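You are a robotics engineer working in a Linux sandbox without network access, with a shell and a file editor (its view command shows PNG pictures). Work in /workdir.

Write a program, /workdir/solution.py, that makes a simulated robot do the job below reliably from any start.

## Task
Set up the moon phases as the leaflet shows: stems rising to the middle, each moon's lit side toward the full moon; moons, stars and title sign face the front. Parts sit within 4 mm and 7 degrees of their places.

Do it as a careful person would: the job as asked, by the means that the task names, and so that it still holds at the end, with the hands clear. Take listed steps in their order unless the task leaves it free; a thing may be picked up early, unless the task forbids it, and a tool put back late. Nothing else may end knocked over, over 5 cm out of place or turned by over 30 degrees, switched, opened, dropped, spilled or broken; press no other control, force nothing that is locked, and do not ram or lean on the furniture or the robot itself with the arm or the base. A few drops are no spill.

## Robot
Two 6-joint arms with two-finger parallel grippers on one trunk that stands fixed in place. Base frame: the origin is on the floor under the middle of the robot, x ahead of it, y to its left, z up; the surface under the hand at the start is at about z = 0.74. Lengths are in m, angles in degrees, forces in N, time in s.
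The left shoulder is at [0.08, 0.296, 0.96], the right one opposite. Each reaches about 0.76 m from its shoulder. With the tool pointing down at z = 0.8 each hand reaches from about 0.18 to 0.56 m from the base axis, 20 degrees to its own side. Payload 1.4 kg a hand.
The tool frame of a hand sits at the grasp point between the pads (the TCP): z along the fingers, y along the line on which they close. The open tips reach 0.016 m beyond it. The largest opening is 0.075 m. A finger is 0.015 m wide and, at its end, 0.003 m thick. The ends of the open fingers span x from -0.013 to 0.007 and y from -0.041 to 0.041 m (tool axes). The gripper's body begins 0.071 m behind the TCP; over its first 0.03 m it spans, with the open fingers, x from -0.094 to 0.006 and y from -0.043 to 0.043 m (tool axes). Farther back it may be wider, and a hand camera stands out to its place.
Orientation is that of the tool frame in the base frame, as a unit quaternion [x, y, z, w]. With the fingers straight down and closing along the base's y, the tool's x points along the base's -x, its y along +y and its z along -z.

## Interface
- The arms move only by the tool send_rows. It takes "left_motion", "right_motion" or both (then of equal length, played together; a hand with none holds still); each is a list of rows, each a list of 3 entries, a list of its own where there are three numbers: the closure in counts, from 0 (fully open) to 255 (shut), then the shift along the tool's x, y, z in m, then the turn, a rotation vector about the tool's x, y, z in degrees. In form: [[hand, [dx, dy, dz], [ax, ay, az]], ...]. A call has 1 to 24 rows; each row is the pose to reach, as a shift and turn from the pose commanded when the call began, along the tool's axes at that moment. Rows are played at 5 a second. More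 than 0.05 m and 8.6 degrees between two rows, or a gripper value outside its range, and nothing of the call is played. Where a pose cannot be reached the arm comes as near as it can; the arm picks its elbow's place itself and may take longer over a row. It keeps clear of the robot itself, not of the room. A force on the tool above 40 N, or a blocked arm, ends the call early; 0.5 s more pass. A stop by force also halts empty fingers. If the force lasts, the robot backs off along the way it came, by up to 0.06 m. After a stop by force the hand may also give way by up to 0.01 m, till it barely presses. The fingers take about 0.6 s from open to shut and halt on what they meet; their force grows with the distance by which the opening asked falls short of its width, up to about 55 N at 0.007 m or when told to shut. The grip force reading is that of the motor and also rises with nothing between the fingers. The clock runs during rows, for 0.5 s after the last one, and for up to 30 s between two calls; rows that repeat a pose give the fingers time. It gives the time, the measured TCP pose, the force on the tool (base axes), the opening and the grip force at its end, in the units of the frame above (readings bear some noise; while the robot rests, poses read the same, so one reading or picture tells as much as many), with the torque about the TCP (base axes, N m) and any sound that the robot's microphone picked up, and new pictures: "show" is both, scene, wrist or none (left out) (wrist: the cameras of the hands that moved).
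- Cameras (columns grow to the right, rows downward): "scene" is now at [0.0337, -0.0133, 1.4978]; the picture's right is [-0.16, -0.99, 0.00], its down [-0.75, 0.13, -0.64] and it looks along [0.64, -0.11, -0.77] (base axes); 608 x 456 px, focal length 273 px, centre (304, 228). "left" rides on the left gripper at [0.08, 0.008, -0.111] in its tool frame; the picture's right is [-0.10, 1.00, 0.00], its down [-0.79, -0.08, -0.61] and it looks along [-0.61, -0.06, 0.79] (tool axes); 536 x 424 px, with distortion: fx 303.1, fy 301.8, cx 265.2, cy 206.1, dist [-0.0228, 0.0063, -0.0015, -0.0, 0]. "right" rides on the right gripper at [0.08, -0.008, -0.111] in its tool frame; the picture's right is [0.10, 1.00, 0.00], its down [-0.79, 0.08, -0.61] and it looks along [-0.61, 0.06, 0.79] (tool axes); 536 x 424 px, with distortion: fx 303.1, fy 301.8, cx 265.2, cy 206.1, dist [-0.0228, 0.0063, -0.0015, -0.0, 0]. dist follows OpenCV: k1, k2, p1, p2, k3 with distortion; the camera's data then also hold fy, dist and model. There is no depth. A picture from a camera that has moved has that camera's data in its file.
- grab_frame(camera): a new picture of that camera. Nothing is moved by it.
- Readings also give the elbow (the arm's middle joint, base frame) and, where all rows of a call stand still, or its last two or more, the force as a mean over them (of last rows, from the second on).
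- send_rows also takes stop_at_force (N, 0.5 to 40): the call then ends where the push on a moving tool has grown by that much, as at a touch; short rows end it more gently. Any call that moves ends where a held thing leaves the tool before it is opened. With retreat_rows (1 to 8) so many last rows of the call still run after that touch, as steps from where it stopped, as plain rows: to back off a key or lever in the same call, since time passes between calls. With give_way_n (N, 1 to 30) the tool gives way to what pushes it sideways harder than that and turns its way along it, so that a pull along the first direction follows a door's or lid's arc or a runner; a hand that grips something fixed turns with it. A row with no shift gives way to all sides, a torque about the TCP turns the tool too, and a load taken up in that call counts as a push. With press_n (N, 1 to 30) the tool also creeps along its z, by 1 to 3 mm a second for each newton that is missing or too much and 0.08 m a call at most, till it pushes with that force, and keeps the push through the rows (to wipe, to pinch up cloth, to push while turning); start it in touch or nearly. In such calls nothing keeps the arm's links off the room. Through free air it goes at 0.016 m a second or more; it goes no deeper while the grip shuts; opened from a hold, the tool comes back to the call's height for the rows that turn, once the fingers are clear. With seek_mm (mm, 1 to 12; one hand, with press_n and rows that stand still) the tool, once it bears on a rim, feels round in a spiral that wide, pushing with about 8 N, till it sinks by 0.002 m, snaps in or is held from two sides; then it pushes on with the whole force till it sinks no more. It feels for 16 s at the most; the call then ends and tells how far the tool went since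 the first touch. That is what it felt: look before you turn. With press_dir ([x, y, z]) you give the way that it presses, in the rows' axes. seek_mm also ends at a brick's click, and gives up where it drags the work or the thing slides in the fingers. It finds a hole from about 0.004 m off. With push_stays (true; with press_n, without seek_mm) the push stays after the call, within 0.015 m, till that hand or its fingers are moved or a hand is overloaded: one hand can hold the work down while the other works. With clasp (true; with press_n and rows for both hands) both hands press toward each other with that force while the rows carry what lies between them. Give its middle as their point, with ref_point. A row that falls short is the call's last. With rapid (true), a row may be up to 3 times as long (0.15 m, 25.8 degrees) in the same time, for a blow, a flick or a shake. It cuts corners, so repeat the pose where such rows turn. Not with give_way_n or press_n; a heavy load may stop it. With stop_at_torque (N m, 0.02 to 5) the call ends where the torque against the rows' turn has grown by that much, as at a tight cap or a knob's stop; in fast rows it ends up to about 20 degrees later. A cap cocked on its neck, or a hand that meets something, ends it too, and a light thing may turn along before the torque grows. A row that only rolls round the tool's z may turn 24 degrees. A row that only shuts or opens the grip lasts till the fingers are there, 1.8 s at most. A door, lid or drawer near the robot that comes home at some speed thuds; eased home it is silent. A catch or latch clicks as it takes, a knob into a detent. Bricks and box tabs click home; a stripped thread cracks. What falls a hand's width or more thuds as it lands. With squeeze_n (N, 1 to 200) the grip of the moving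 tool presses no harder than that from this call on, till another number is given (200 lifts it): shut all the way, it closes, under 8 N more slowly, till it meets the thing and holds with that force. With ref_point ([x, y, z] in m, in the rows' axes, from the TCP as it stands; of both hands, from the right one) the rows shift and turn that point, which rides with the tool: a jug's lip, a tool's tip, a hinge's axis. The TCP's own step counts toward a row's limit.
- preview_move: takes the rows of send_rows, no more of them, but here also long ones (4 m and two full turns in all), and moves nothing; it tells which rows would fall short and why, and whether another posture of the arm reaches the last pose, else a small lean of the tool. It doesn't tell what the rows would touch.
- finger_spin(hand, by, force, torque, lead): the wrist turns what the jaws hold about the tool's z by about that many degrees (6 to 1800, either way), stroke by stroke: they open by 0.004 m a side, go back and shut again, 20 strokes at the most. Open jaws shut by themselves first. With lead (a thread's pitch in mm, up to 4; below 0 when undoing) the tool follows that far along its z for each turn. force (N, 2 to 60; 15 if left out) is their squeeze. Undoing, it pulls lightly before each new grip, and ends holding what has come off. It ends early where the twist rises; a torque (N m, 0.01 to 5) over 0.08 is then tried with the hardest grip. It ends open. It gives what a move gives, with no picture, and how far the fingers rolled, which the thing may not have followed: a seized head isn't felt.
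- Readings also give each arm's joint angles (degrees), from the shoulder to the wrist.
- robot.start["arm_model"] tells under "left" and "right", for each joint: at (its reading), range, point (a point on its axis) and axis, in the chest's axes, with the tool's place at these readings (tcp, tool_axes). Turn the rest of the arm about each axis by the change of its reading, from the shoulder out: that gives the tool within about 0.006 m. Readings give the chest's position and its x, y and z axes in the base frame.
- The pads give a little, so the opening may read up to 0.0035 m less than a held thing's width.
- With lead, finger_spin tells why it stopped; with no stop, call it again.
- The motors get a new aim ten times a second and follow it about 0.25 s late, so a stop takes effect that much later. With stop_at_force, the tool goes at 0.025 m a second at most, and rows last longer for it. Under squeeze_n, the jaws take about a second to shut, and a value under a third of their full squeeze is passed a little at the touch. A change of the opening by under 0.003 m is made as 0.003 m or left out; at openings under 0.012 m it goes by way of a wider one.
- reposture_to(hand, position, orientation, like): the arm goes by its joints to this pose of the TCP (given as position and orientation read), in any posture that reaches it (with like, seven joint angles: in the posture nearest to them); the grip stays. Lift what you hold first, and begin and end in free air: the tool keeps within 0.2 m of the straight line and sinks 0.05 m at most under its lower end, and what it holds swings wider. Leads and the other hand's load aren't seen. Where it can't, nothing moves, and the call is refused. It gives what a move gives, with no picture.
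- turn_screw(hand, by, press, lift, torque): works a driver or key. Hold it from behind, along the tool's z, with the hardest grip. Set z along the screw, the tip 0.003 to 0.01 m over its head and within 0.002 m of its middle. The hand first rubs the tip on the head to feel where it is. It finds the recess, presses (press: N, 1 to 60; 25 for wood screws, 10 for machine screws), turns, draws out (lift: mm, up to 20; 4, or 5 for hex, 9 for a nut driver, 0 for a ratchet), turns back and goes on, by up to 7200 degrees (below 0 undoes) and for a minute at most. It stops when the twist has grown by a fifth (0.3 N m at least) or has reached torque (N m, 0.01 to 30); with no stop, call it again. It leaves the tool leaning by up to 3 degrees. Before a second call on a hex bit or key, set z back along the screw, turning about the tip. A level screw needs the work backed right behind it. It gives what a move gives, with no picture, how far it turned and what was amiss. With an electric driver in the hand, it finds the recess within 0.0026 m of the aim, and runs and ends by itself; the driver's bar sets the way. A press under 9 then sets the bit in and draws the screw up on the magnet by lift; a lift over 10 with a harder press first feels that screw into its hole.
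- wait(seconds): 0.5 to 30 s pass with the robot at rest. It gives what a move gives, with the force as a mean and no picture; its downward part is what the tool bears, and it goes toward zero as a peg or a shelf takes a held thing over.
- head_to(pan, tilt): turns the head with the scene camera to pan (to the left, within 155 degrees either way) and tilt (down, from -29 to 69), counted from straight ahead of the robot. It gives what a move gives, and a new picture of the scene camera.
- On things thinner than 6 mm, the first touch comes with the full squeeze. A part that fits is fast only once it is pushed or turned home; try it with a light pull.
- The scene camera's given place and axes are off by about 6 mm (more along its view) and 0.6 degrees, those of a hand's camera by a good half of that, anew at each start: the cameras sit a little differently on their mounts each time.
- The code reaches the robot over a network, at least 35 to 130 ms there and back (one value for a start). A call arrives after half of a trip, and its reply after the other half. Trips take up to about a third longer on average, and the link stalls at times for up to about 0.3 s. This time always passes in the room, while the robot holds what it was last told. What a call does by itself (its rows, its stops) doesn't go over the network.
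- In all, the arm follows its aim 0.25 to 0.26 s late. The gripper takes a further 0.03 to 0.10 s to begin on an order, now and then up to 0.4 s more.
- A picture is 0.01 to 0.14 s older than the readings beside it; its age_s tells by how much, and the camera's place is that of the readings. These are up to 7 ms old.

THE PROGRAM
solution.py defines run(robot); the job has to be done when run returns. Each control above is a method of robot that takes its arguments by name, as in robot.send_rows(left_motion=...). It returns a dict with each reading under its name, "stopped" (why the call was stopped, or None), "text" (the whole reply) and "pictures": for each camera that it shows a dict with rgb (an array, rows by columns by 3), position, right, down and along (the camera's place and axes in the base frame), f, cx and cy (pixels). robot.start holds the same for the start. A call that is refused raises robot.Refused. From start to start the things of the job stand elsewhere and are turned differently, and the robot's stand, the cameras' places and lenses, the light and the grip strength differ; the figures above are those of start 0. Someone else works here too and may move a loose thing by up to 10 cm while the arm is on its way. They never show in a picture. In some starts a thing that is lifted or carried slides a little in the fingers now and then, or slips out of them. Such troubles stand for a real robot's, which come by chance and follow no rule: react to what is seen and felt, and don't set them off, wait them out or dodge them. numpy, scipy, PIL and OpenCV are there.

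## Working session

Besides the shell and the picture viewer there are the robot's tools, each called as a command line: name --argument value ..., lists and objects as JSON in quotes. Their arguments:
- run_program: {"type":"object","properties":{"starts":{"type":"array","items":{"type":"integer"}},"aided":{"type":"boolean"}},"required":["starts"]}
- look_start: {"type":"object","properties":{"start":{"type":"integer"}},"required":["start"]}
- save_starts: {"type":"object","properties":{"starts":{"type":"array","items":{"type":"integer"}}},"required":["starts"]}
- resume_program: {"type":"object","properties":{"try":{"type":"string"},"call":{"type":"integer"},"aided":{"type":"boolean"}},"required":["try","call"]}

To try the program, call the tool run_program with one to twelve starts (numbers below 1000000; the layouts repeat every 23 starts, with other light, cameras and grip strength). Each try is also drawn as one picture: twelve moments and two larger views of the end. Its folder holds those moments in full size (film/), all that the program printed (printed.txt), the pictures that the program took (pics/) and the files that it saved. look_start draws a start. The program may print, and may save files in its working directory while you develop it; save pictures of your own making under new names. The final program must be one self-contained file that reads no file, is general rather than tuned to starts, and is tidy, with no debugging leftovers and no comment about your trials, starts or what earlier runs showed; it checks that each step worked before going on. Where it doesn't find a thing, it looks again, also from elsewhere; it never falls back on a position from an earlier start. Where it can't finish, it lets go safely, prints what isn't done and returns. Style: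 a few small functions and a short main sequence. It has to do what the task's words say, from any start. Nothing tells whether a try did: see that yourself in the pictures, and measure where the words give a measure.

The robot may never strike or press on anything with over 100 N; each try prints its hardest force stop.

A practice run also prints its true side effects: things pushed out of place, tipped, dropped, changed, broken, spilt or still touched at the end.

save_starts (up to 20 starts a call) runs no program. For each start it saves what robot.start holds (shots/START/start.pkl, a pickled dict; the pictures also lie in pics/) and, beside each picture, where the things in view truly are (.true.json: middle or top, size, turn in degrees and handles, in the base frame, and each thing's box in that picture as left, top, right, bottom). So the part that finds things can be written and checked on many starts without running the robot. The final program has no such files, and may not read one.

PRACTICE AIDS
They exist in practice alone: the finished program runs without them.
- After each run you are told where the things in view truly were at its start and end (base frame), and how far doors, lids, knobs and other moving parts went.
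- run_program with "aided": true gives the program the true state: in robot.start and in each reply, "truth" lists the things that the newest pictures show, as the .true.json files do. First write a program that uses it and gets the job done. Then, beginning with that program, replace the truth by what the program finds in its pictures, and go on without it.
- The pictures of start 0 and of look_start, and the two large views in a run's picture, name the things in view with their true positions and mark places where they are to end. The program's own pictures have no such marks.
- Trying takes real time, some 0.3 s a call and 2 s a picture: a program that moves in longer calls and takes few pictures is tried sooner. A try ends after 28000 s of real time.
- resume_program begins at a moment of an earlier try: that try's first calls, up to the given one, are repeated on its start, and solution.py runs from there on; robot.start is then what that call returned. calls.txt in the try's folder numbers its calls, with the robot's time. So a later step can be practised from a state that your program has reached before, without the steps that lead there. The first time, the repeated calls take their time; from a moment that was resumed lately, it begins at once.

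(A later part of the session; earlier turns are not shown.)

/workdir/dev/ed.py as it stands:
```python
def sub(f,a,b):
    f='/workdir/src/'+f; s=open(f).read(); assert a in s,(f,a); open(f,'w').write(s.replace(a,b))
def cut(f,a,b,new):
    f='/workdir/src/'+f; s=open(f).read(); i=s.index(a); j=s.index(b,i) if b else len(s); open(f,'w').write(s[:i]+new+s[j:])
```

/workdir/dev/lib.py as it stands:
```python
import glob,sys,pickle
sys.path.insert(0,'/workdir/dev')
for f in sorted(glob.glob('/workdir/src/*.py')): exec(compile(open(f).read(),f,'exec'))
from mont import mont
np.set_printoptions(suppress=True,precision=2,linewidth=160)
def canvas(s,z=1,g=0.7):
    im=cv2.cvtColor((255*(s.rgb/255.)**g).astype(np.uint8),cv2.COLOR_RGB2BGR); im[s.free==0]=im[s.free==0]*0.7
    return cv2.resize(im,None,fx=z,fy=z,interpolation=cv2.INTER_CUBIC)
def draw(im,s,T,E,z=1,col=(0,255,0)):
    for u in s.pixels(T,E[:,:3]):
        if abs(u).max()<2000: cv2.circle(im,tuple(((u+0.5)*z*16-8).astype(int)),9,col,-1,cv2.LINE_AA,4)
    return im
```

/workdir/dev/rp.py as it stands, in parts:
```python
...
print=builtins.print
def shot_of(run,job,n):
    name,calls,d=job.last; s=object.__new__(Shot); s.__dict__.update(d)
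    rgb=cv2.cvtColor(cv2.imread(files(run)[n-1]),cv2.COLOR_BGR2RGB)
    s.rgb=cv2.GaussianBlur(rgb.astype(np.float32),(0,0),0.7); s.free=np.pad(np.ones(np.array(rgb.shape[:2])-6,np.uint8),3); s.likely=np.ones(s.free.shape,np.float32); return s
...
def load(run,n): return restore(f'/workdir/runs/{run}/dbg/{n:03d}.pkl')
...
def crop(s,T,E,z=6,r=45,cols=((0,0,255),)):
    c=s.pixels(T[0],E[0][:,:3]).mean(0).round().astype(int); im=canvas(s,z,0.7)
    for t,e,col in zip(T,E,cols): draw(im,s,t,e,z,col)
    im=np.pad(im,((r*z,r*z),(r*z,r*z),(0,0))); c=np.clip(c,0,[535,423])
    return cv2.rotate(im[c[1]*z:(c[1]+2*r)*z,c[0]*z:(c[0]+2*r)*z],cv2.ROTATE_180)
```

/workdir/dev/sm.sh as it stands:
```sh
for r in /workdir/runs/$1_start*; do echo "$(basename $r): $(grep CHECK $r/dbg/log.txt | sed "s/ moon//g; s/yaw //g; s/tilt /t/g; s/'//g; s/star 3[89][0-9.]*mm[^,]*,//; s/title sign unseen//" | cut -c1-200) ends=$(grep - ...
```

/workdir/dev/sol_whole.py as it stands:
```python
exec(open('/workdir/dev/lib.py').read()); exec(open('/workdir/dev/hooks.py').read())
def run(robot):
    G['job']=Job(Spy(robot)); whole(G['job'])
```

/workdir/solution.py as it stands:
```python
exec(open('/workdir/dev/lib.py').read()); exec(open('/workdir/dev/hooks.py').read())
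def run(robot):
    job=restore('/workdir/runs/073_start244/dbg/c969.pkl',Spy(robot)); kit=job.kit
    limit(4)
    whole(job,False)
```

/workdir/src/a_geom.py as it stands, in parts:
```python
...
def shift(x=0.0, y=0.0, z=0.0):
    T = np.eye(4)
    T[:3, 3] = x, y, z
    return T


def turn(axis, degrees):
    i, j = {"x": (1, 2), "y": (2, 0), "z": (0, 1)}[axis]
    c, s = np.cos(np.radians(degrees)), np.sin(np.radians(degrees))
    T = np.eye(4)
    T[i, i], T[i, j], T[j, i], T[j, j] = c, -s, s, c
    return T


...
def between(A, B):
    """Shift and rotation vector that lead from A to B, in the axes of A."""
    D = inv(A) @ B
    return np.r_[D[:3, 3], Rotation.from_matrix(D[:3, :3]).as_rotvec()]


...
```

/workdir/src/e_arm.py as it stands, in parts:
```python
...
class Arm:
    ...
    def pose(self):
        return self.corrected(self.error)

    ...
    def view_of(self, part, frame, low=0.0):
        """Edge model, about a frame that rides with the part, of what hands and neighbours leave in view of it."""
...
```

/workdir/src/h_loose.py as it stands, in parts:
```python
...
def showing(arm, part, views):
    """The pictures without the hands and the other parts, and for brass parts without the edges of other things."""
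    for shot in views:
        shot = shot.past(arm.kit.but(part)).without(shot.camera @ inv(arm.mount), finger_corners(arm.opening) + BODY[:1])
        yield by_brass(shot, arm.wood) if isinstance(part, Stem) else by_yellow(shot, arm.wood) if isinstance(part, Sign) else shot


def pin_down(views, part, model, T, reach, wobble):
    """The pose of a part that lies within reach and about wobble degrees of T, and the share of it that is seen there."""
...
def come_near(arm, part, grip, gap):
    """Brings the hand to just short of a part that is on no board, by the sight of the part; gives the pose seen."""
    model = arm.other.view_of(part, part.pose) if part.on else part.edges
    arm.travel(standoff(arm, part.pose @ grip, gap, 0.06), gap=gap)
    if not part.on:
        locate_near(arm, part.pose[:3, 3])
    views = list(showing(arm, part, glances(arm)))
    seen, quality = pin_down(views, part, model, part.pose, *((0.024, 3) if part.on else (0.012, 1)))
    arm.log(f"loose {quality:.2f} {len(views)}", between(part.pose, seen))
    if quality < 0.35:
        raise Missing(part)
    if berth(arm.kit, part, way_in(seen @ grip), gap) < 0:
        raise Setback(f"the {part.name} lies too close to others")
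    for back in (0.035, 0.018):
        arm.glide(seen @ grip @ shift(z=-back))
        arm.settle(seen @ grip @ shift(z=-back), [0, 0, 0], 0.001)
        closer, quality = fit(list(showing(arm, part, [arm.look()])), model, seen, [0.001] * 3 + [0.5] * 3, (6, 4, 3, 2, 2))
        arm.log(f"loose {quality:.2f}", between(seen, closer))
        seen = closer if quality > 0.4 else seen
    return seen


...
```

```bash
cd /workdir && cat > dev/t50.py <<'EOF'
exec(open('/workdir/dev/rp.py').read())
import re
for run in sys.argv[1:]:
    L=open(f'/workdir/runs/{run}/dbg/log.txt').read().split('\n')
    for i,l in enumerate(L):
        if l.startswith('hand over'):
            m=[re.match(r'\s*\[(\d+)\] (.) loose ([\d.]+) (\d) ',x) for x in L[i:i+6]]; m=[x for x in m if x]
            if not m: continue
            n,k=int(m[0][1]),int(m[0][4])
            try:
                views=[]
                for a in range(n-k+1,n+1):
                    j=load(run,a); views.append(shot_of(run,j,a))
            except Exception as e: print(run,n,'skip',e); continue
            arm=[a for a in j.arms if a.name==j.last[0]][0]; part=arm.other.held
            if not hasattr(arm,'wood'): continue
            model=arm.other.view_of(part,part.pose); V=list(showing(arm,part,views)); out=[]
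            for w in (3,5,8):
                T,q=pin_down(V,part,model,part.pose,0.024,w); d=between(part.pose,T)
                out.append('w%d %.2f %s'%(w,q,np.r_[d[:3]*1000,np.degrees(d[3:])].round().astype(int)))
            print(run,n,part.name[:8],m[0][3],' | '.join(out),flush=True)
EOF
time python dev/t50.py 075_start244 073_start244 073_start239 072_start246 067_start245 064_start22 063_start12 2>&1 | tail -30
```

```text
075_start244 13 title si 0.37 w3 0.46 [-8  8 -4 -7 -4 -5] | w5 0.40 [-11   7  -3  -4  -4  -6] | w8 0.46 [-16   3   4 -15   0 -10]
073_start244 398 title si 0.32 w3 0.00 [30 19 17  3 -6 -1] | w5 0.00 [24 20 23  3 -6 -3] | w8 0.00 [ 31  21  20   8 -15  -2]
073_start244 401 title si 0.20 w3 0.04 [  0 -28   8   0  -2   1] | w5 0.05 [  4 -28   3   1  -2   4] | w8 0.02 [ -3 -26  17   2   0   1]
073_start244 404 title si 0.18 w3 0.06 [  5 -30  -1   1  -2   1] | w5 0.06 [  5 -29  -1   0  -1   2] | w8 0.05 [  5 -29  -1  -1  -1   3]
073_start244 407 title si 0.15 w3 0.06 [  6 -31   1   1  -2   2] | w5 0.07 [  5 -29   6  -1  -8   4] | w8 0.04 [  4 -30  17   8 -12  -2]
073_start244 472 title si 0.42 w3 0.18 [-33 -16  13  -8   2  -1] | w5 0.19 [ 19 -21 -18 -12  -1  -6] | w8 0.24 [-28  -9  -4   7 -15  -1]
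073_start244 477 title si 0.53 w3 0.31 [-29  -9 -14   2  -2   1] | w5 0.29 [-28  -7 -15   5  -3   1] | w8 0.32 [-32  -9  -9   2   4   1]
073_start244 482 title si 0.37 w3 0.29 [-30  -8 -12   4  -1   1] | w5 0.31 [-30  -8 -11   3   3   1] | w8 0.23 [ -9 -10  15  11  15   1]
073_start244 703 title si 0.69 w3 0.70 [-4 -2  2  2  0 -2] | w5 0.69 [-4 -2  3  2  6 -2] | w8 0.65 [-5 -3  6  2  9 -2]
073_start239 304 star 0.60 w3 0.60 [-2  0 10  4  1 -1] | w5 0.61 [-5  0 10  4  4 -1] | w8 0.60 [-5  0 10  3  4 -1]
072_start246 13 title si 0.16 w3 0.00 [31 -6 21  2  3  0] | w5 0.00 [33 -4 21 -1  8 -2] | w8 0.00 [33 -3 22 -2 13 -3]
072_start246 16 title si 0.19 w3 0.00 [31 -6 21  2  3  0] | w5 0.00 [32 -4 21 -1  8 -2] | w8 0.00 [32 -3 21 -2 13 -3]
072_start246 19 title si 0.20 w3 0.00 [32 -5 20  2  3  0] | w5 0.00 [33 -3 21 -1  8 -2] | w8 0.00 [32 -4 21 -2 13 -3]
072_start246 22 title si 0.18 w3 0.00 [29 -8 21  2  3  0] | w5 0.00 [32 -4 21 -1  8 -2] | w8 0.00 [ 24 -10  21   0  16   2]
072_start246 273 title si 0.40 w3 0.00 [32 -5 21  2  3  0] | w5 0.00 [34 -2 21  7  5 -4] | w8 0.00 [32 -4 21 -2 13 -3]
072_start246 356 title si 0.35 w3 0.00 [21  2 27  0  6  1] | w5 0.00 [20  2 27  0 10  1] | w8 0.00 [18  2 27  0 16  2]
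072_start246 361 title si 0.26 w3 0.00 [21  0 26  0  6  1] | w5 0.00 [20  1 26  0 10  1] | w8 0.00 [ 22  20  23   8 -15  -2]
072_start246 364 title si 0.21 w3 0.00 [21  1 27  0  6  1] | w5 0.00 [20  0 26  0 10  1] | w8 0.00 [ 26   3  28   8 -15  -2]
072_start246 367 title si 0.32 w3 0.00 [21  2 27  0  6  1] | w5 0.00 [20  4 26  0 10  1] | w8 0.00 [18  4 27  0 16  2]
067_start245 484 full moo 0.81 w3 0.81 [-5 -4  0 -1 -2 -2] | w5 0.82 [-6 -4  0 -1 -1 -2] | w8 0.78 [-7 -4 -1 -1  1 -2]
064_start22 93 star 0.53 w3 0.53 [-9 -1  4 -4  3  1] | w5 0.46 [-9  3  5  5 10  0] | w8 0.48 [-8  4  6  6 10  0]
064_start22 98 star 0.36 w3 0.36 [-2 -7 -7 -1 -3  0] | w5 0.35 [-2 -6 -6 -4 -3  0] | w8 0.40 [-16 -24   9   3  -1 -16]
064_start22 116 star 0.73 w3 0.73 [ 4 -4 10 -1 -1  0] | w5 0.73 [ 4 -4 10 -1 -2  0] | w8 0.74 [ 4 -4 10 -1 -2  0]
063_start12 75 half moo 0.69 w3 0.69 [ 4  9 -7  6  0  3] | w5 0.70 [ 4  9 -7  8  0  3] | w8 0.61 [ 5 13 -7 14 -1  5]
real	1m28.768s
user	1m25.209s
sys	0m1.573s
```

```bash
cd /workdir && cat > dev/t51.py <<'EOF'
exec(open('/workdir/dev/rp.py').read())
run,n='075_start244',13
views=[]
for a in range(n-2,n+1):
    j=load(run,a); views.append(shot_of(run,j,a))
arm=[a for a in j.arms if a.name==j.last[0]][0]; part=arm.other.held
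model=arm.other.view_of(part,part.pose); V=list(showing(arm,part,views))
res=[]
mid=shift(z=part.middle)
for rx in range(-30,31,10):
  for ry in (-10,0,10):
    T0=part.pose@mid@turn('x',rx)@turn('y',ry)@inv(mid)
    T,q=pin_down(V,part,model,T0,0.024,4); d=between(part.pose@mid,T@mid); res.append((q,T))
    print(rx,ry,'%.2f'%q,np.r_[d[:3]*1000,np.degrees(d[3:])].round().astype(int),flush=True)
q,T=max(res,key=lambda r:r[0])
ims=[crop(s,[T,part.pose],[model(s.eye(T)),model(s.eye(part.pose))],z=3,r=100,cols=((0,0,255),(0,255,0))) for s in V]
cv2.imwrite('/workdir/v/a.png',np.hstack(ims))
print(arm.other.pose.round(2), part.local.round(3))
EOF
time python dev/t51.py 2>&1 | tail -32
```

```text
-30 -10 0.30 [ -3   7 -24 -25 -13  -5]
-30 0 0.43 [-11   8   1 -21  -2 -10]
-30 10 0.39 [-11   7  -9 -20  11  -9]
-20 -10 0.29 [-21   8  -3 -16 -10  -6]
-20 0 0.47 [-13   8   6 -14  -7  -9]
-20 10 0.44 [-22   8   5 -16   7  -8]
-10 -10 0.39 [-15  10   2  -9 -14  -6]
-10 0 0.43 [-14   9   2  -9  -4  -9]
-10 10 0.58 [-12   7  -2 -10   4  -9]
0 -10 0.47 [-11   9  -1  -7 -12  -6]
0 0 0.46 [-11   9   1 -10  -6  -6]
0 10 0.46 [-10   6  -6  -4   7  -7]
10 -10 0.44 [-10   5  -2   4 -11  -6]
10 0 0.44 [-11   8   0   4   0  -5]
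10 10 0.37 [-14  10  -6   9  10  -5]
20 -10 0.43 [ -9  12 -22  23  -7  -8]
20 0 0.38 [-14  12 -20  23   0  -8]
20 10 0.36 [-12  10  -8   9  10  -4]
30 -10 0.48 [-12  10 -17  26  -5 -10]
30 0 0.38 [  3   7 -23  19  -2  -6]
30 10 0.29 [-12   9  -9  18  10  -2]
[[ 0.8  -0.38  0.47  0.35]
 [-0.48 -0.87  0.1  -0.07]
 [ 0.37 -0.3  -0.88  1.04]
 [ 0.    0.    0.    1.  ]] [[ 0.86  0.5   0.   -0.04]
 [ 0.    0.   -1.    0.01]
 [-0.5   0.86  0.    0.04]
 [ 0.    0.    0.    1.  ]]
real	0m20.791s
user	0m19.869s
sys	0m0.730s
```

View /workdir/v/a.png

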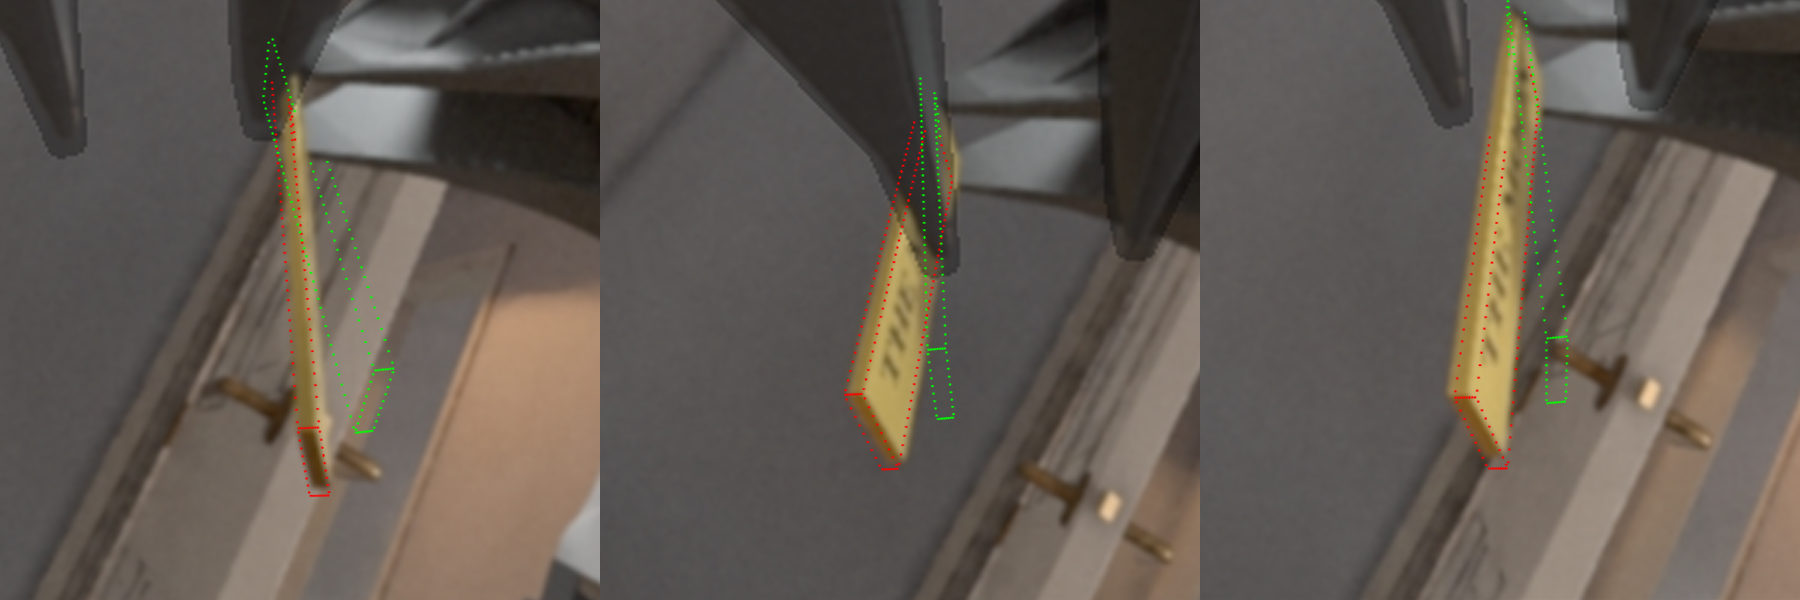

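```bash
cd /workdir && sed -e 's/for w in (3,5,8):/T=part.pose; q0=0\n            for r,w in ((0.024,3),(0.009,5),(0.009,5)):/' -e 's/T,q=pin_down(V,part,model,part.pose,0.024,w);/T,q=pin_down(V,part,model,T,r,w);/' dev/t50.py > dev/t52.py && time python dev/t52.py 075_start244 073_start239 067_start245 064_start22 063_start12 060_start12 059_start21 2>&1 | tail -30
```

```text
075_start244 13 title si 0.37 w3 0.46 [-8  8 -4 -7 -4 -5] | w5 0.61 [-10   4   2 -13  -3  -9] | w5 0.66 [-10   3  -1 -12   1 -10]
073_start239 304 star 0.60 w3 0.60 [-2  0 10  4  1 -1] | w5 0.61 [-7  0 11  3  5 -1] | w5 0.62 [-4  0 10  3  3 -2]
067_start245 484 full moo 0.81 w3 0.81 [-5 -4  0 -1 -2 -2] | w5 0.80 [-5 -4  0 -1 -3 -2] | w5 0.79 [-5 -4  0 -1 -2 -2]
064_start22 93 star 0.53 w3 0.53 [-9 -1  4 -4  3  1] | w5 0.47 [-9  3  5  6 10  2] | w5 0.46 [-8  2  5  6  8  5]
064_start22 98 star 0.36 w3 0.36 [-2 -7 -7 -1 -3  0] | w5 0.38 [  5  -3  -6   1 -12   2] | w5 0.41 [  8  -8  -8  -5 -14  -2]
064_start22 116 star 0.73 w3 0.73 [ 4 -4 10 -1 -1  0] | w5 0.73 [ 4 -4 10 -1 -2  0] | w5 0.73 [ 4 -4 10 -1 -2  0]
063_start12 75 half moo 0.69 w3 0.69 [ 4  9 -7  6  0  3] | w5 0.66 [ 4 10 -7  8  0  4] | w5 0.67 [ 4 10 -7  9  0  3]
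060_start12 380 title si 0.69 w3 0.47 [21 -4 16 -4  0 -2] | w5 0.57 [ 22  -7   4 -10   0  -1] | w5 0.57 [ 21  -8   3 -12  -1  -1]
059_start21 84 72 mm st 0.55 w3 0.55 [-1 -2  0 -1 -1  0] | w5 0.55 [-1 -2  0 -1 -1  0] | w5 0.55 [-1 -2  0 -1 -1  0]
059_start21 241 crescent 0.91 w3 0.91 [ 3 -1  7  2  0 -5] | w5 0.89 [ 2 -1  7  2  1 -5] | w5 0.91 [ 3 -1  6  2  0 -5]
real	0m33.436s
user	0m32.587s
sys	0m0.663s
```

```bash
cd /workdir && python - <<'EOF'
exec(open('dev/ed.py').read())
sub('h_loose.py','''    seen, quality = pin_down(views, part, model, part.pose, *((0.024, 3) if part.on else (0.012, 1)))
''','''    seen, quality = pin_down(views, part, model, part.pose, *((0.024, 3) if part.on else (0.012, 1)))
    for _ in range(2 if part.on else 0):
        swung = pin_down(views, part, model, seen, 0.009, 5)
        seen, quality = swung if swung[1] > quality + 0.04 else (seen, quality)
''')
EOF
grep -n "swung" src/h_loose.py; cp dev/sol_whole.py solution.py
```

```text
283:        swung = pin_down(views, part, model, seen, 0.009, 5)
284:        seen, quality = swung if swung[1] > quality + 0.04 else (seen, quality)
```

run_program --starts '[248,249,250,251,252,262]' --aided true

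```text
start 248: the program ran to its end; ended at 1562 s after 1129 calls; force stops 0; side effects: none; picture: runs/076_start248/film.png
truly, at the start (base frame, m): slate stand middle [0.487, 0.054, 0.753], turned -92.0 degrees; shortest stem middle [0.433, -0.297, 0.769], turned 82.0 degrees; crescent moon middle [0.511, 0.367, 0.783], turned -78.0 degrees; short stem middle [0.505, -0.252, 0.78], turned 82.0 degrees; half moon middle [0.618, 0.445, 0.783], turned 102.0 degrees; tall stem middle [0.554, -0.37, 0.791], turned 82.0 degrees; gibbous moon middle [0.438, 0.423, 0.783], turned -78.0 degrees; tallest stem middle [0.562, -0.316, 0.802], turned 82.0 degrees; full moon middle [0.566, 0.47, 0.783], turned -100.0 degrees; tall stem middle [0.49, -0.361, 0.791], turned 82.0 degrees; gibbous moon middle [0.572, 0.369, 0.783], turned 102.0 degrees; short stem middle [0.569, -0.261, 0.78], turned 82.0 degrees; half moon middle [0.444, 0.359, 0.783], turned 132.0 degrees; shortest stem middle [0.441, -0.243, 0.769], turned 82.0 degrees; crescent moon middle [0.495, 0.445, 0.783], turned -78.0 degrees; star pin middle [0.425, -0.352, 0.772], turned -98.0 degrees
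truly, at the end (base frame, m): slate stand middle [0.413, 0.04, 0.753], turned -73.0 degrees; shortest stem middle [0.465, -0.101, 0.773], turned 102.0 degrees; crescent moon middle [0.465, -0.099, 0.815], turned 105.0 degrees; half moon middle [0.45, -0.052, 0.837], turned 106.0 degrees; tall stem middle [0.409, 0.091, 0.795], turned 127.0 degrees; gibbous moon middle [0.409, 0.089, 0.859], turned -69.0 degrees; tallest stem middle [0.423, 0.043, 0.806], turned 122.0 degrees; full moon middle [0.423, 0.043, 0.88], turned -74.0 degrees; tall stem middle [0.437, -0.005, 0.795], turned 128.0 degrees; gibbous moon middle [0.437, -0.005, 0.858], turned 107.0 degrees; short stem middle [0.394, 0.138, 0.784], turned 134.0 degrees; half moon middle [0.394, 0.137, 0.837], turned -72.0 degrees; shortest stem middle [0.38, 0.186, 0.773], turned 143.0 degrees; crescent moon middle [0.38, 0.185, 0.815], turned -73.0 degrees; star pin middle [0.478, -0.144, 0.776], turned 107.0 degrees; star pin middle [0.367, 0.23, 0.776], turned -74.0 degrees
[316/1032] SETBACK right arm: the title sign has slipped out
[340/1127] CHECK ['gibbous moon 2.0mm yaw 4 tilt 3', 'half moon 1.9mm yaw -1 tilt 3', 'half moon 1.7mm yaw 1 tilt 4', 'cr

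start 249: the program ran to its end; ended at 1341 s after 995 calls; force stops 0; side effects: none; picture: runs/076_start249/film.png
truly, at the start (base frame, m): slate stand middle [0.425, -0.031, 0.753], turned 15.0 degrees; shortest stem middle [0.423, -0.393, 0.769], turned 88.0 degrees; crescent moon middle [0.41, 0.212, 0.783], turned -100.0 degrees; short stem middle [0.49, -0.34, 0.78], turned 88.0 degrees; half moon middle [0.543, 0.262, 0.783], turned 78.0 degrees; tall stem middle [0.551, -0.452, 0.791], turned 88.0 degrees; gibbous moon middle [0.362, 0.291, 0.783], turned -100.0 degrees; tallest stem middle [0.553, -0.398, 0.802], turned 88.0 degrees; full moon middle [0.481, 0.271, 0.783], turned -100.0 degrees; tall stem middle [0.486, -0.45, 0.791], turned 88.0 degrees; gibbous moon middle [0.467, 0.193, 0.783], turned 80.0 degrees; short stem middle [0.555, -0.343, 0.78], turned 88.0 degrees; half moon middle [0.349, 0.212, 0.783], turned 80.0 degrees; shortest stem middle [0.425, -0.338, 0.769], turned 88.0 degrees; crescent moon middle [0.423, 0.291, 0.783], turned -100.0 degrees; star pin middle [0.421, -0.448, 0.772], turned -92.0 degrees
truly, at the end (base frame, m): slate stand middle [0.35, -0.07, 0.753], turned -87.0 degrees; shortest stem middle [0.367, -0.219, 0.773], turned 86.0 degrees; crescent moon middle [0.367, -0.218, 0.815], turned 92.0 degrees; short stem middle [0.365, -0.169, 0.784], turned 112.0 degrees; half moon middle [0.355, 0.028, 0.837], turned -87.0 degrees; gibbous moon middle [0.362, -0.119, 0.858], turned 93.0 degrees; tallest stem middle [0.36, -0.07, 0.806], turned 144.0 degrees; full moon middle [0.36, -0.069, 0.88], turned -87.0 degrees; gibbous moon middle [0.358, -0.02, 0.858], turned -86.0 degrees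; half moon middle [0.365, -0.168, 0.837], turned 92.0 degrees; crescent moon middle [0.353, 0.078, 0.815], turned -87.0 degrees; star pin middle [0.37, -0.264, 0.776], turned -87.0 degrees; star pin middle [0.351, 0.125, 0.776], turned 94.0 degrees; title sign middle [0.33, -0.07, 0.772], turned -87.0 degrees; stem rack middle [0.489, -0.395, 0.749], turned -92.0 degrees; moon rack middle [0.444, 0.241, 0.752], turned -99.0 degrees
[297/993] CHECK ['50 mm stem 51.7mm yaw 0 tilt 0', 'half moon 1.4mm yaw -1 tilt 3', 'half moon 2.4mm yaw 0 tilt 4', 'cre

start 250: the program ran to its end; ended at 1565 s after 1115 calls; force stops 0; side effects: none; picture: runs/076_start250/film.png
truly, at the start (base frame, m): slate stand middle [0.439, 0.105, 0.753], turned 13.0 degrees; shortest stem middle [0.533, -0.335, 0.769], turned 116.0 degrees; crescent moon middle [0.51, 0.331, 0.783], turned -103.0 degrees; half moon middle [0.615, 0.421, 0.783], turned 98.0 degrees; tall stem middle [0.674, -0.328, 0.791], turned 116.0 degrees; gibbous moon middle [0.435, 0.411, 0.783], turned -82.0 degrees; tallest stem middle [0.65, -0.278, 0.802], turned 116.0 degrees; full moon middle [0.54, 0.427, 0.783], turned 7.0 degrees; tall stem middle [0.616, -0.356, 0.791], turned 116.0 degrees; gibbous moon middle [0.565, 0.348, 0.783], turned 98.0 degrees; half moon middle [0.446, 0.332, 0.783], turned 98.0 degrees; shortest stem middle [0.509, -0.286, 0.769], turned 116.0 degrees; crescent moon middle [0.493, 0.429, 0.783], turned -82.0 degrees; star pin middle [0.557, -0.384, 0.772], turned -64.0 degrees; star pin middle [0.592, -0.307, 0.772], turned -64.0 degrees; title sign middle [0.487, -0.071, 0.76], turned -114.0 degrees
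truly, at the end (base frame, m): slate stand middle [0.365, -0.008, 0.753], turned -90.0 degrees; shortest stem middle [0.375, -0.158, 0.773], turned 108.0 degrees; crescent moon middle [0.375, -0.157, 0.815], turned 90.0 degrees; half moon middle [0.375, -0.107, 0.837], turned 91.0 degrees; gibbous moon middle [0.375, -0.058, 0.858], turned 90.0 degrees; tallest stem middle [0.375, -0.008, 0.806], turned 149.0 degrees; full moon middle [0.375, -0.008, 0.88], turned -91.0 degrees; gibbous moon middle [0.375, 0.041, 0.858], turned -89.0 degrees; half moon middle [0.375, 0.09, 0.837], turned -88.0 degrees; shortest stem middle [0.375, 0.141, 0.773], turned 170.0 degrees; crescent moon middle [0.375, 0.139, 0.815], turned -89.0 degrees; star pin middle [0.375, -0.204, 0.776], turned 90.0 degrees; star pin middle [0.375, 0.187, 0.776], turned 89.0 degrees; title sign middle [0.345, -0.008, 0.772], turned -90.0 degrees; lounge door latch bolt middle [0.193, -0.574, 1.034], slid to -0.0 (shut 0.0, open 0.012); lounge door handle middle [0.182, -0.669, 1.034], turned to -0.0 degrees (shut 0.0, open 40.0)
truly, parts that move: lounge door latch bolt slides from 0 (shut) to 12 (open) mm: -0 at the start, -0 to -0 on the way, -0 at the end; lounge door handle turns from 0 (shut) to 40 (open) degrees: -0 at the start, -0 to -0 on the way, -0 at the end
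[327/1113] CHECK ['half moon 1.0mm yaw 1 tilt 3', 'half moon 2.0mm yaw 2 tilt 4', 'crescent moon 1.0mm yaw 0 tilt 3', 'cr

start 251: the program ran to its end; ended at 1315 s after 1062 calls; force stops 0; side effects: none; picture: runs/076_start251/film.png
truly, at the start (base frame, m): slate stand middle [0.5, -0.028, 0.753], turned -90.0 degrees; shortest stem middle [0.393, -0.394, 0.769], turned 98.0 degrees; crescent moon middle [0.479, 0.263, 0.783], turned -84.0 degrees; short stem middle [0.449, -0.33, 0.78], turned 98.0 degrees; half moon middle [0.592, 0.331, 0.783], turned 96.0 degrees; tall stem middle [0.529, -0.43, 0.791], turned 98.0 degrees; gibbous moon middle [0.411, 0.326, 0.783], turned -84.0 degrees; tallest stem middle [0.521, -0.375, 0.802], turned 98.0 degrees; full moon middle [0.537, 0.33, 0.783], turned -121.0 degrees; tall stem middle [0.465, -0.439, 0.791], turned 98.0 degrees; gibbous moon middle [0.539, 0.26, 0.783], turned 96.0 degrees; short stem middle [0.513, -0.321, 0.78], turned 98.0 degrees; half moon middle [0.402, 0.26, 0.783], turned 23.0 degrees; shortest stem middle [0.385, -0.34, 0.769], turned 98.0 degrees; crescent moon middle [0.47, 0.342, 0.783], turned -84.0 degrees; star pin middle [0.4, -0.448, 0.772], turned -82.0 degrees
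truly, at the end (base frame, m): slate stand middle [0.385, -0.011, 0.753], turned -76.0 degrees; shortest stem middle [0.431, -0.154, 0.773], turned 162.0 degrees; crescent moon middle [0.431, -0.152, 0.815], turned 104.0 degrees; short stem middle [0.419, -0.105, 0.784], turned 149.0 degrees; half moon middle [0.419, -0.104, 0.837], turned 103.0 degrees; gibbous moon middle [0.383, 0.04, 0.858], turned -75.0 degrees; tallest stem middle [0.395, -0.009, 0.806], turned 154.0 degrees; full moon middle [0.395, -0.009, 0.88], turned -74.0 degrees; tall stem middle [0.407, -0.057, 0.795], turned 151.0 degrees; gibbous moon middle [0.407, -0.057, 0.858], turned 103.0 degrees; half moon middle [0.371, 0.087, 0.837], turned -75.0 degrees; crescent moon middle [0.359, 0.135, 0.815], turned -75.0 degrees; star pin middle [0.442, -0.198, 0.776], turned 104.0 degrees; star pin middle [0.348, 0.181, 0.776], turned -75.0 degrees; title sign middle [0.365, -0.017, 0.772], turned -76.0 degrees; stem rack middle [0.458, -0.385, 0.749], turned -81.0 degrees
truly, parts that move: lounge door handle turns from 0 (shut) to 40 (open) degrees: -0 at the start, -0 to -0 on the way, -0 at the end
[256/913] SETBACK the left arm finds no way
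[297/1060] CHECK ['half moon 1.6mm yaw -1 tilt 3', 'half moon 1.5mm yaw 1 tilt 4', 'crescent moon 2.1mm yaw 0 tilt 3', 'c

start 252: the program ran to its end; ended at 1578 s after 1110 calls; force stops 0; side effects: none; picture: runs/076_start252/film.png
truly, at the start (base frame, m): slate stand middle [0.508, 0.054, 0.753], turned -84.0 degrees; shortest stem middle [0.404, -0.282, 0.769], turned 99.0 degrees; crescent moon middle [0.526, 0.338, 0.783], turned -82.0 degrees; half moon middle [0.638, 0.408, 0.783], turned 98.0 degrees; tall stem middle [0.541, -0.315, 0.791], turned 99.0 degrees; gibbous moon middle [0.448, 0.391, 0.783], turned 174.0 degrees; tallest stem middle [0.532, -0.261, 0.802], turned 99.0 degrees; full moon middle [0.563, 0.398, 0.783], turned -20.0 degrees; tall stem middle [0.477, -0.326, 0.791], turned 99.0 degrees; gibbous moon middle [0.587, 0.336, 0.783], turned 98.0 degrees; half moon middle [0.468, 0.32, 0.783], turned 98.0 degrees; shortest stem middle [0.395, -0.227, 0.769], turned 99.0 degrees; crescent moon middle [0.515, 0.417, 0.783], turned -82.0 degrees; star pin middle [0.413, -0.336, 0.772], turned -81.0 degrees; star pin middle [0.468, -0.271, 0.772], turned -81.0 degrees; title sign middle [0.349, 0.028, 0.76], turned -87.0 degrees
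truly, at the end (base frame, m): slate stand middle [0.431, 0.059, 0.753], turned -74.0 degrees; shortest stem middle [0.482, -0.082, 0.773], turned 134.0 degrees; crescent moon middle [0.481, -0.081, 0.815], turned 105.0 degrees; half moon middle [0.413, 0.156, 0.837], turned -73.0 degrees; tall stem middle [0.426, 0.11, 0.795], turned 152.0 degrees; gibbous moon middle [0.426, 0.11, 0.858], turned -73.0 degrees; tallest stem middle [0.44, 0.062, 0.806], turned 136.0 degrees; full moon middle [0.44, 0.062, 0.88], turned -72.0 degrees; gibbous moon middle [0.454, 0.014, 0.858], turned 106.0 degrees; short stem middle [0.412, 0.158, 0.784], turned 62.0 degrees; half moon middle [0.467, -0.032, 0.837], turned 107.0 degrees; shortest stem middle [0.398, 0.206, 0.773], turned 150.0 degrees; crescent moon middle [0.399, 0.204, 0.815], turned -73.0 degrees; star pin middle [0.495, -0.125, 0.776], turned 106.0 degrees; star pin middle [0.386, 0.249, 0.776], turned 107.0 degrees; title sign middle [0.411, 0.054, 0.772], turned -74.0 degrees
[339/1108] CHECK ['half moon 2.6mm yaw 1 tilt 4', 'half moon 1.9mm yaw 1 tilt 4', 'crescent moon 1.7mm yaw -1 tilt 3', 'c

start 262: the program ran to its end; ended at 1336 s after 1019 calls; force stops 0; side effects: none; picture: runs/076_start262/film.png
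truly, at the start (base frame, m): slate stand middle [0.338, 0.187, 0.753], turned -76.0 degrees; shortest stem middle [0.409, -0.365, 0.769], turned 118.0 degrees; crescent moon middle [0.551, 0.273, 0.783], turned 176.0 degrees; short stem middle [0.44, -0.286, 0.78], turned 118.0 degrees; half moon middle [0.655, 0.345, 0.783], turned 91.0 degrees; tall stem middle [0.549, -0.351, 0.791], turned 118.0 degrees; gibbous moon middle [0.475, 0.358, 0.783], turned -89.0 degrees; tallest stem middle [0.523, -0.303, 0.802], turned 118.0 degrees; full moon middle [0.595, 0.359, 0.783], turned -89.0 degrees; tall stem middle [0.492, -0.382, 0.791], turned 118.0 degrees; gibbous moon middle [0.606, 0.288, 0.783], turned 124.0 degrees; short stem middle [0.497, -0.255, 0.78], turned 118.0 degrees; half moon middle [0.476, 0.278, 0.783], turned 91.0 degrees; shortest stem middle [0.383, -0.317, 0.769], turned 118.0 degrees; crescent moon middle [0.54, 0.351, 0.783], turned 108.0 degrees; star pin middle [0.435, -0.413, 0.772], turned -62.0 degrees
truly, at the end (base frame, m): slate stand middle [0.354, -0.003, 0.753], turned -88.0 degrees; crescent moon middle [0.36, 0.146, 0.815], turned -88.0 degrees; half moon middle [0.361, 0.096, 0.837], turned -88.0 degrees; gibbous moon middle [0.362, 0.047, 0.858], turned -87.0 degrees; tallest stem middle [0.363, -0.003, 0.806], turned 162.0 degrees; full moon middle [0.364, -0.003, 0.88], turned -88.0 degrees; gibbous moon middle [0.365, -0.052, 0.858], turned 92.0 degrees; half moon middle [0.366, -0.101, 0.837], turned 92.0 degrees; crescent moon middle [0.368, -0.151, 0.815], turned 90.0 degrees; star pin middle [0.369, -0.198, 0.776], turned 90.0 degrees; star pin middle [0.358, 0.192, 0.776], turned 92.0 degrees; title sign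 middle [0.333, -0.003, 0.772], turned -88.0 degrees; stem rack middle [0.467, -0.333, 0.749], turned -62.0 degrees; moon rack middle [0.564, 0.324, 0.752], turned -89.0 degrees
[310/1017] CHECK ['half moon 2.2mm yaw 0 tilt 3', 'half moon 1.4mm yaw 0 tilt 3', 'crescent moon 2.0mm yaw -2 tilt 3', 'c
```

```bash
cd /workdir && bash dev/sm.sh 076; grep -h SETBACK runs/076*/dbg/log.txt; grep -n -B12 -A12 "SETBACK" runs/076_start251/dbg/log.txt | cut -c1-170
```

```text
076_start248: CHECK [gibbous 2.0mm 4 t3, half 1.9mm -1 t3, half 1.7mm 1 t4, crescent 2.1mm -2 t4, crescent 1.9mm 0 t3, ] ends=1 parts=18 minq= q 0.40
076_start249: CHECK [50 mm stem 51.7mm 0 t0, half 1.4mm -1 t3, half 2.4mm 0 t4, crescent 1.5mm -1 t3, crescent 2.5mm 0 t4] ends=1 parts=17 minq= q 0.60
076_start250: CHECK [half 1.0mm 1 t3, half 2.0mm 2 t4, crescent 1.0mm 0 t3, crescent 3.0mm 1 t4] ends=1 parts=17 minq= q 0.60
076_start251: CHECK [half 1.6mm -1 t3, half 1.5mm 1 t4, crescent 2.1mm 0 t3, crescent 2.0mm 1 t3] ends=1 parts=18 minq= q 0.58
076_start252: CHECK [half 2.6mm 1 t4, half 1.9mm 1 t4, crescent 1.7mm -1 t3, crescent 2.0mm 1 t4, ] ends=1 parts=19 minq= q 0.52
076_start262: CHECK [half 2.2mm 0 t3, half 1.4mm 0 t3, crescent 2.0mm -2 t3, crescent 1.8mm 0 t3, ] ends=1 parts=18 minq= q 0.56
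SETBACK right arm: the title sign has slipped out
SETBACK the left arm finds no way
739-  [252] r sink 0.0018 [ -1.    0.1 -12.2  -0.1  -0.2   0.8]
740-  [252] r sink 0.0005 [ -0.4   0.1 -17.5  -0.2  -0.1   0.7]
741-  [253] r stand q 0.76 [ 0.4 -0.2  0.1 -0.1  0.   0. ]
742-  [254] l stand q 0.79 [-0.1  0.3  0.2 -0.  -0.   0.1]
743-      merits [(array([45., 50., 87., 90.]), np.float64(55.0))] [ 0. -0. -0.]
744-  [254] r hand [0.9  0.96 0.75] 50.0 [-0.   0.   0.1  0.  -0.   0. ]
745-      TRUE star [ 623.9 -101.3   -4.1] tilt 0 vs 1.7
746-  [254] r seated [ -1.    0.5 -17.9   0.5   1.6   0.9]
747-  [255] r stand q 0.75 [ 3.  -0.7 -0.7  0.1  0.2  0.6]
748-  [256] l stand q 0.79 [ 0.1 -2.5  0.4 -0.   0.1  0.1]
749-  [256] r stands [-0.3 -0.   0.1 -0.2 -0.5 80.4]
750- twist star left 0.008 tilt 40 [-0.    0.    0.05] -80.4063666425925 -80.4063666425925 0.2299148619546643
751:SETBACK the left arm finds no way
752-PART 920 15 star
753-star right 0.008 tilt 35 [-0.    0.    0.05] 0 1.052712530356569
754-  [257] r stem rack q 0.91 [-1.6  0.7 -0.8 -0.4 -0.4  0. ]
755-  [258] r stem rack q 0.90 [ 0.4  2.  -0.1 -0.1 -0.  -0.2]
756-  [258] r grasp [-2.  -0.4 28.9  0.   0.3  1.1]
757-  [259] r stem rack q 0.87 [-0.4  0.  -0.2  0.   0.2 -0. ]
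758-  [259] r grasp [ 2.7 -1.6 -0.2  1.  -0.5  0.5]
759-  [260] r stem rack q 0.85 [-0.3  0.2  0.2  0.  -0.1  0. ]
760-  [260] r grasp [ 0.3  0.6  1.6  0.   0.1 -0.1]
761-   opening 0.008
762-  [261] r stem rack q 0.79 [-0.2 -0.3 -0.1 -0.  -0.1  0.1]
763-  [261] r in hand [-0.2  0.3  1.2 -0.5  0.4 -0.1]
```

```bash
cd /workdir && python dev/build.py && cp solution.py dev/final_v2.py && grep -n "print(\|open(\|pickle\|import " solution.py; sed -n 1,215p solution.py
```

```text
unused in edges {'low'}
undefined set() unused names set()
unused attrs set()
2272 lines; longest 143
7:import itertools
8:from contextlib import suppress
9:from functools import partial
11:import cv2
12:import numpy as np
13:from numpy.linalg import inv, norm
14:from scipy.optimize import linear_sum_assignment
15:from scipy.sparse import coo_matrix
16:from scipy.sparse.csgraph import dijkstra
17:from scipy.spatial import ConvexHull
18:from scipy.spatial.distance import cdist
19:from scipy.spatial.transform import Rotation
729:def footprint(T, size, margin=0.0):
782:            score, T = rectangle(likeness * ~taken * (footprint(board.local, board.size, 0.14) if board.known else 1), board.size)
787:        taken |= footprint(board.local, board.size, 0.008)
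2268:        print("Gave up:", setback)
2271:        print("Not done:", ", ".join(job.undone()))
"""Sets up the moon-phase display: stems, moons, stars and title sign, in the order of the leaflet.

The head camera gives a map of the table. The hand cameras give exact poses by fitting edge models of the
things to their pictures. Every grip and every insertion is looked at, corrected and checked.
Poses are 4x4 matrices; a part's origin is its foot, z runs up, x along its width and -y to its front.
"""
import itertools
from contextlib import suppress
from functools import partial

import cv2
import numpy as np
from numpy.linalg import inv, norm
from scipy.optimize import linear_sum_assignment
from scipy.sparse import coo_matrix
from scipy.sparse.csgraph import dijkstra
from scipy.spatial import ConvexHull
from scipy.spatial.distance import cdist
from scipy.spatial.transform import Rotation

TABLE = 0.74
OPEN = 0.075
SPARE = 0.008


class Setback(Exception):
    """A step did not work out; the caller may look again and retry."""


class Blocked(Setback):
    """There is no room for a step as things stand; it may be tried again after others."""


class Missing(Setback):
    """A part is not where it was believed to be."""

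    def __init__(self, part):
        super().__init__(f"the {part.name} is not where it was")
        self.part = part


# ---------------------------------------------------------------- poses

def shift(x=0.0, y=0.0, z=0.0):
    T = np.eye(4)
    T[:3, 3] = x, y, z
    return T


def turn(axis, degrees):
    i, j = {"x": (1, 2), "y": (2, 0), "z": (0, 1)}[axis]
    c, s = np.cos(np.radians(degrees)), np.sin(np.radians(degrees))
    T = np.eye(4)
    T[i, i], T[i, j], T[j, i], T[j, j] = c, -s, s, c
    return T


def pose(rotation, position):
    T = shift(*position)
    T[:3, :3] = rotation.as_matrix()
    return T


def upright(x, y, z, yaw):
    return shift(x, y, z) @ turn("z", yaw)


def hand(yaw, tilt):
    """Fingers down, then tilted forward, away from the camera, toward the heading yaw."""
    return turn("z", yaw) @ turn("y", 180 - tilt)


def put(T, points):
    return np.asarray(points) @ T[:3, :3].T + T[:3, 3]


def nudge(step):
    T = shift(*step[:3])
    T[:3, :3] = cv2.Rodrigues(np.array(step[3:], float))[0]
    return T


def between(A, B):
    """Shift and rotation vector that lead from A to B, in the axes of A."""
    D = inv(A) @ B
    return np.r_[D[:3, 3], Rotation.from_matrix(D[:3, :3]).as_rotvec()]


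def yaw_of(T):
    return np.degrees(np.arctan2(T[1, 0], T[0, 0]))


def lean_of(T):
    return np.degrees(np.arccos(np.clip(T[2, 2], -1, 1)))


def wrap(degrees, period=360):
    return (degrees + period / 2) % period - period / 2


def lattice(*axes):
    return np.stack(np.meshgrid(*axes, indexing="ij"), -1).reshape(-1, len(axes))


def span(low, high, step):
    return np.linspace(low, high, int(np.ceil(abs(high - low) / step - 1e-6)) + 1)


# ---------------------------------------------------------------- arm and gripper

JOINT_LOW = np.array([-145, -88, 14, -88, -88, -118])
JOINT_HIGH = np.array([145, 118, 165, 88, 88, 118])
WAY_LOW = np.array([-99, -35, 18, -84, -84, -114])
SIDLE = np.array([2, 0, 0, 0, 2, 2])


def link_poses(side, q):
    """Forward kinematics: upper arm, forearm, wrist and tool; side is 1 for the left arm and -1 for the right one."""
    upper = shift(0.06, 0.3 * side, 0.96) @ turn("z", q[0]) @ shift(0.02) @ turn("y", q[1])
    fore = upper @ shift(z=0.264) @ turn("y", q[2])
    wrist = fore @ shift(-0.06, 0, 0.245) @ turn("y", q[3])
    return upper, fore, wrist, wrist @ shift(z=0.074) @ turn("x", q[4]) @ turn("z", q[5]) @ shift(0.044, 0, 0.1662)


def tool_pose(side, q):
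    return link_poses(side, q)[3]


def joints(side, T):
    """Inverse kinematics, elbow up, for one pose or a stack of them."""
    R = T[..., :3, :3]
    wrist = T[..., :3, 3] - R @ [0.044, 0, 0.1662] - [0.06, 0.3 * side, 0.96]
    heading = np.arctan2(wrist[..., 1], wrist[..., 0])
    c, s, z = np.cos(heading), np.sin(heading), R[..., 2]
    pitch = np.arctan2(z[..., 0] * c + z[..., 1] * s, z[..., 2]) % (2 * np.pi)
    swing = np.arcsin(np.clip(z[..., 0] * s - z[..., 1] * c, -1, 1))
    axis = np.stack([np.cos(pitch) * c, np.cos(pitch) * s, -np.sin(pitch)], -1)
    roll = np.arctan2(-(R[..., 1] * axis).sum(-1), (R[..., 0] * axis).sum(-1))
    out = np.hypot(wrist[..., 0], wrist[..., 1]) - 0.02 - 0.074 * np.sin(pitch)
    high = wrist[..., 2] - 0.074 * np.cos(pitch)
    upper, fore = 0.264, np.hypot(0.245, 0.06)
    bend = np.arccos(np.clip((out ** 2 + high ** 2 - upper ** 2 - fore ** 2) / (2 * upper * fore), -1, 1))
    shoulder = np.arctan2(out, high) - np.arctan2(fore * np.sin(bend), upper + fore * np.cos(bend))
    elbow = bend + np.arctan2(0.06, 0.245)
    return np.degrees(np.stack([heading, shoulder, elbow, pitch - shoulder - elbow, swing, roll], -1))


def prism(outline):
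    """Corners of a finger piece, from (x, z, thickness) in mm."""
    return np.array([(x, y, z) for x, z, thick in outline for y in (0, thick)]) / 1000


FINGER = [prism([(7, 16, 3), (-4, 16, 3), (-33, -16, 8), (7, -16, 8)]),
          prism([(7, -16, 8), (-33, -16, 8), (-56, -40, 14), (7, -55, 25), (7, -71, 25), (-56, -71, 25)]),
          prism([(-56, -40, 14), (-94, -56, 14), (-94, -71, 14), (-56, -71, 25)])]
FINGER_OUTLINE = np.array([[(-6, -0.3, 13), (-36, 1.3, -19)], [(7, 2.4, 13), (7, 7.2, -14)],
                           [(7, 9.4, -19), (7, 19.9, -44)], [(7, 0.6, 13.1), (7, 2, 13.1)]]) / 1000
BODY = [lattice((-0.094, 0.006), (-0.043, 0.043), (-0.101, -0.071)),
        lattice((-0.094, 0.006), (-0.05, 0.05), (-0.26, -0.101)),
        lattice((0.064, 0.106), (-0.024, 0.024), (-0.14, -0.1)),
        lattice((0.0, 0.08), (-0.02, 0.02), (-0.15, -0.115))]


def faces_of(corners):
    return np.unique(ConvexHull(corners).equations.round(6), axis=0)


FINGER_FACES, BODY_FACES = [faces_of(piece) for piece in FINGER], [faces_of(piece) for piece in BODY]
BODY_POINTS = np.vstack([lattice(*[span(a, b, 0.025) for a, b in zip(piece[0], piece[-1])]) for piece in BODY])


LINK_BALLS = [np.array([(0, 0, z, 0.048) for z in span(0.06, 0.264, 0.035)]),
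              np.array([(-0.06, 0, z, 0.042) for z in span(0, 0.245, 0.03)] + [(-0.03, 0, 0.01, 0.055)]),
              np.array([(x, 0, z, 0.042) for x, z in ((0, 0.04), (0, 0.074), (-0.04, 0.074), (-0.07, 0.074), (-0.04, 0.035))]),
              np.c_[BODY_POINTS, np.zeros(len(BODY_POINTS))]]


def link_balls(side, T):
    """For each link of an arm whose tool is at T, the centres and radii of balls that enclose it."""
    return [np.c_[put(M, link[:, :3]), link[:, 3]] for M, link in zip(link_poses(side, joints(side, T)), LINK_BALLS)]


def arm_gap(one, other):
    """The distance between two arms, each given by its side and its tool's pose, leaving out hand to hand."""
    balls = [link_balls(*one), link_balls(*other)]
    pairs = [(np.vstack(a[:3]), np.vstack(b)) for a, b in (balls, balls[::-1])]
    return min((cdist(a[:, :3], b[:, :3]) - a[:, 3:] - b[:, 3]).min() for a, b in pairs)


def finger_corners(gap):
    return [(piece + [0, gap / 2, 0]) * [1, sign, 1] for piece in FINGER for sign in (1, -1)]


def clearance(T, gap, cloud, load=None):
    """Distance from the gripper at T, and from the corners of its load, to the table and to a point cloud."""
    corners = np.vstack(finger_corners(gap) + BODY + ([] if load is None else [load]))
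    room = min(put(T, corners)[:, 2].min() - TABLE, 0.05)
    P = put(inv(T), cloud)
    P = P[((P > corners.min(0) - 0.05) & (P < corners.max(0) + 0.05)).all(1)]
    if not len(P):
        return room
    folded = np.c_[P[:, 0], abs(P[:, 1]) - gap / 2, P[:, 2]]
    for points, solids in ((folded, FINGER_FACES), (P, BODY_FACES)):
        for faces in solids:
            room = min(room, (points @ faces[:, :3].T + faces[:, 3]).max(1).min())
    if load is not None:
        room = min(room, norm(P[:, None] - load[None], axis=2).min())
    return room


# ---------------------------------------------------------------- pictures and edge models

class Shot:
    """A picture with its camera's pose. free marks the pixels that nothing known hides, likely those where edges count."""
```

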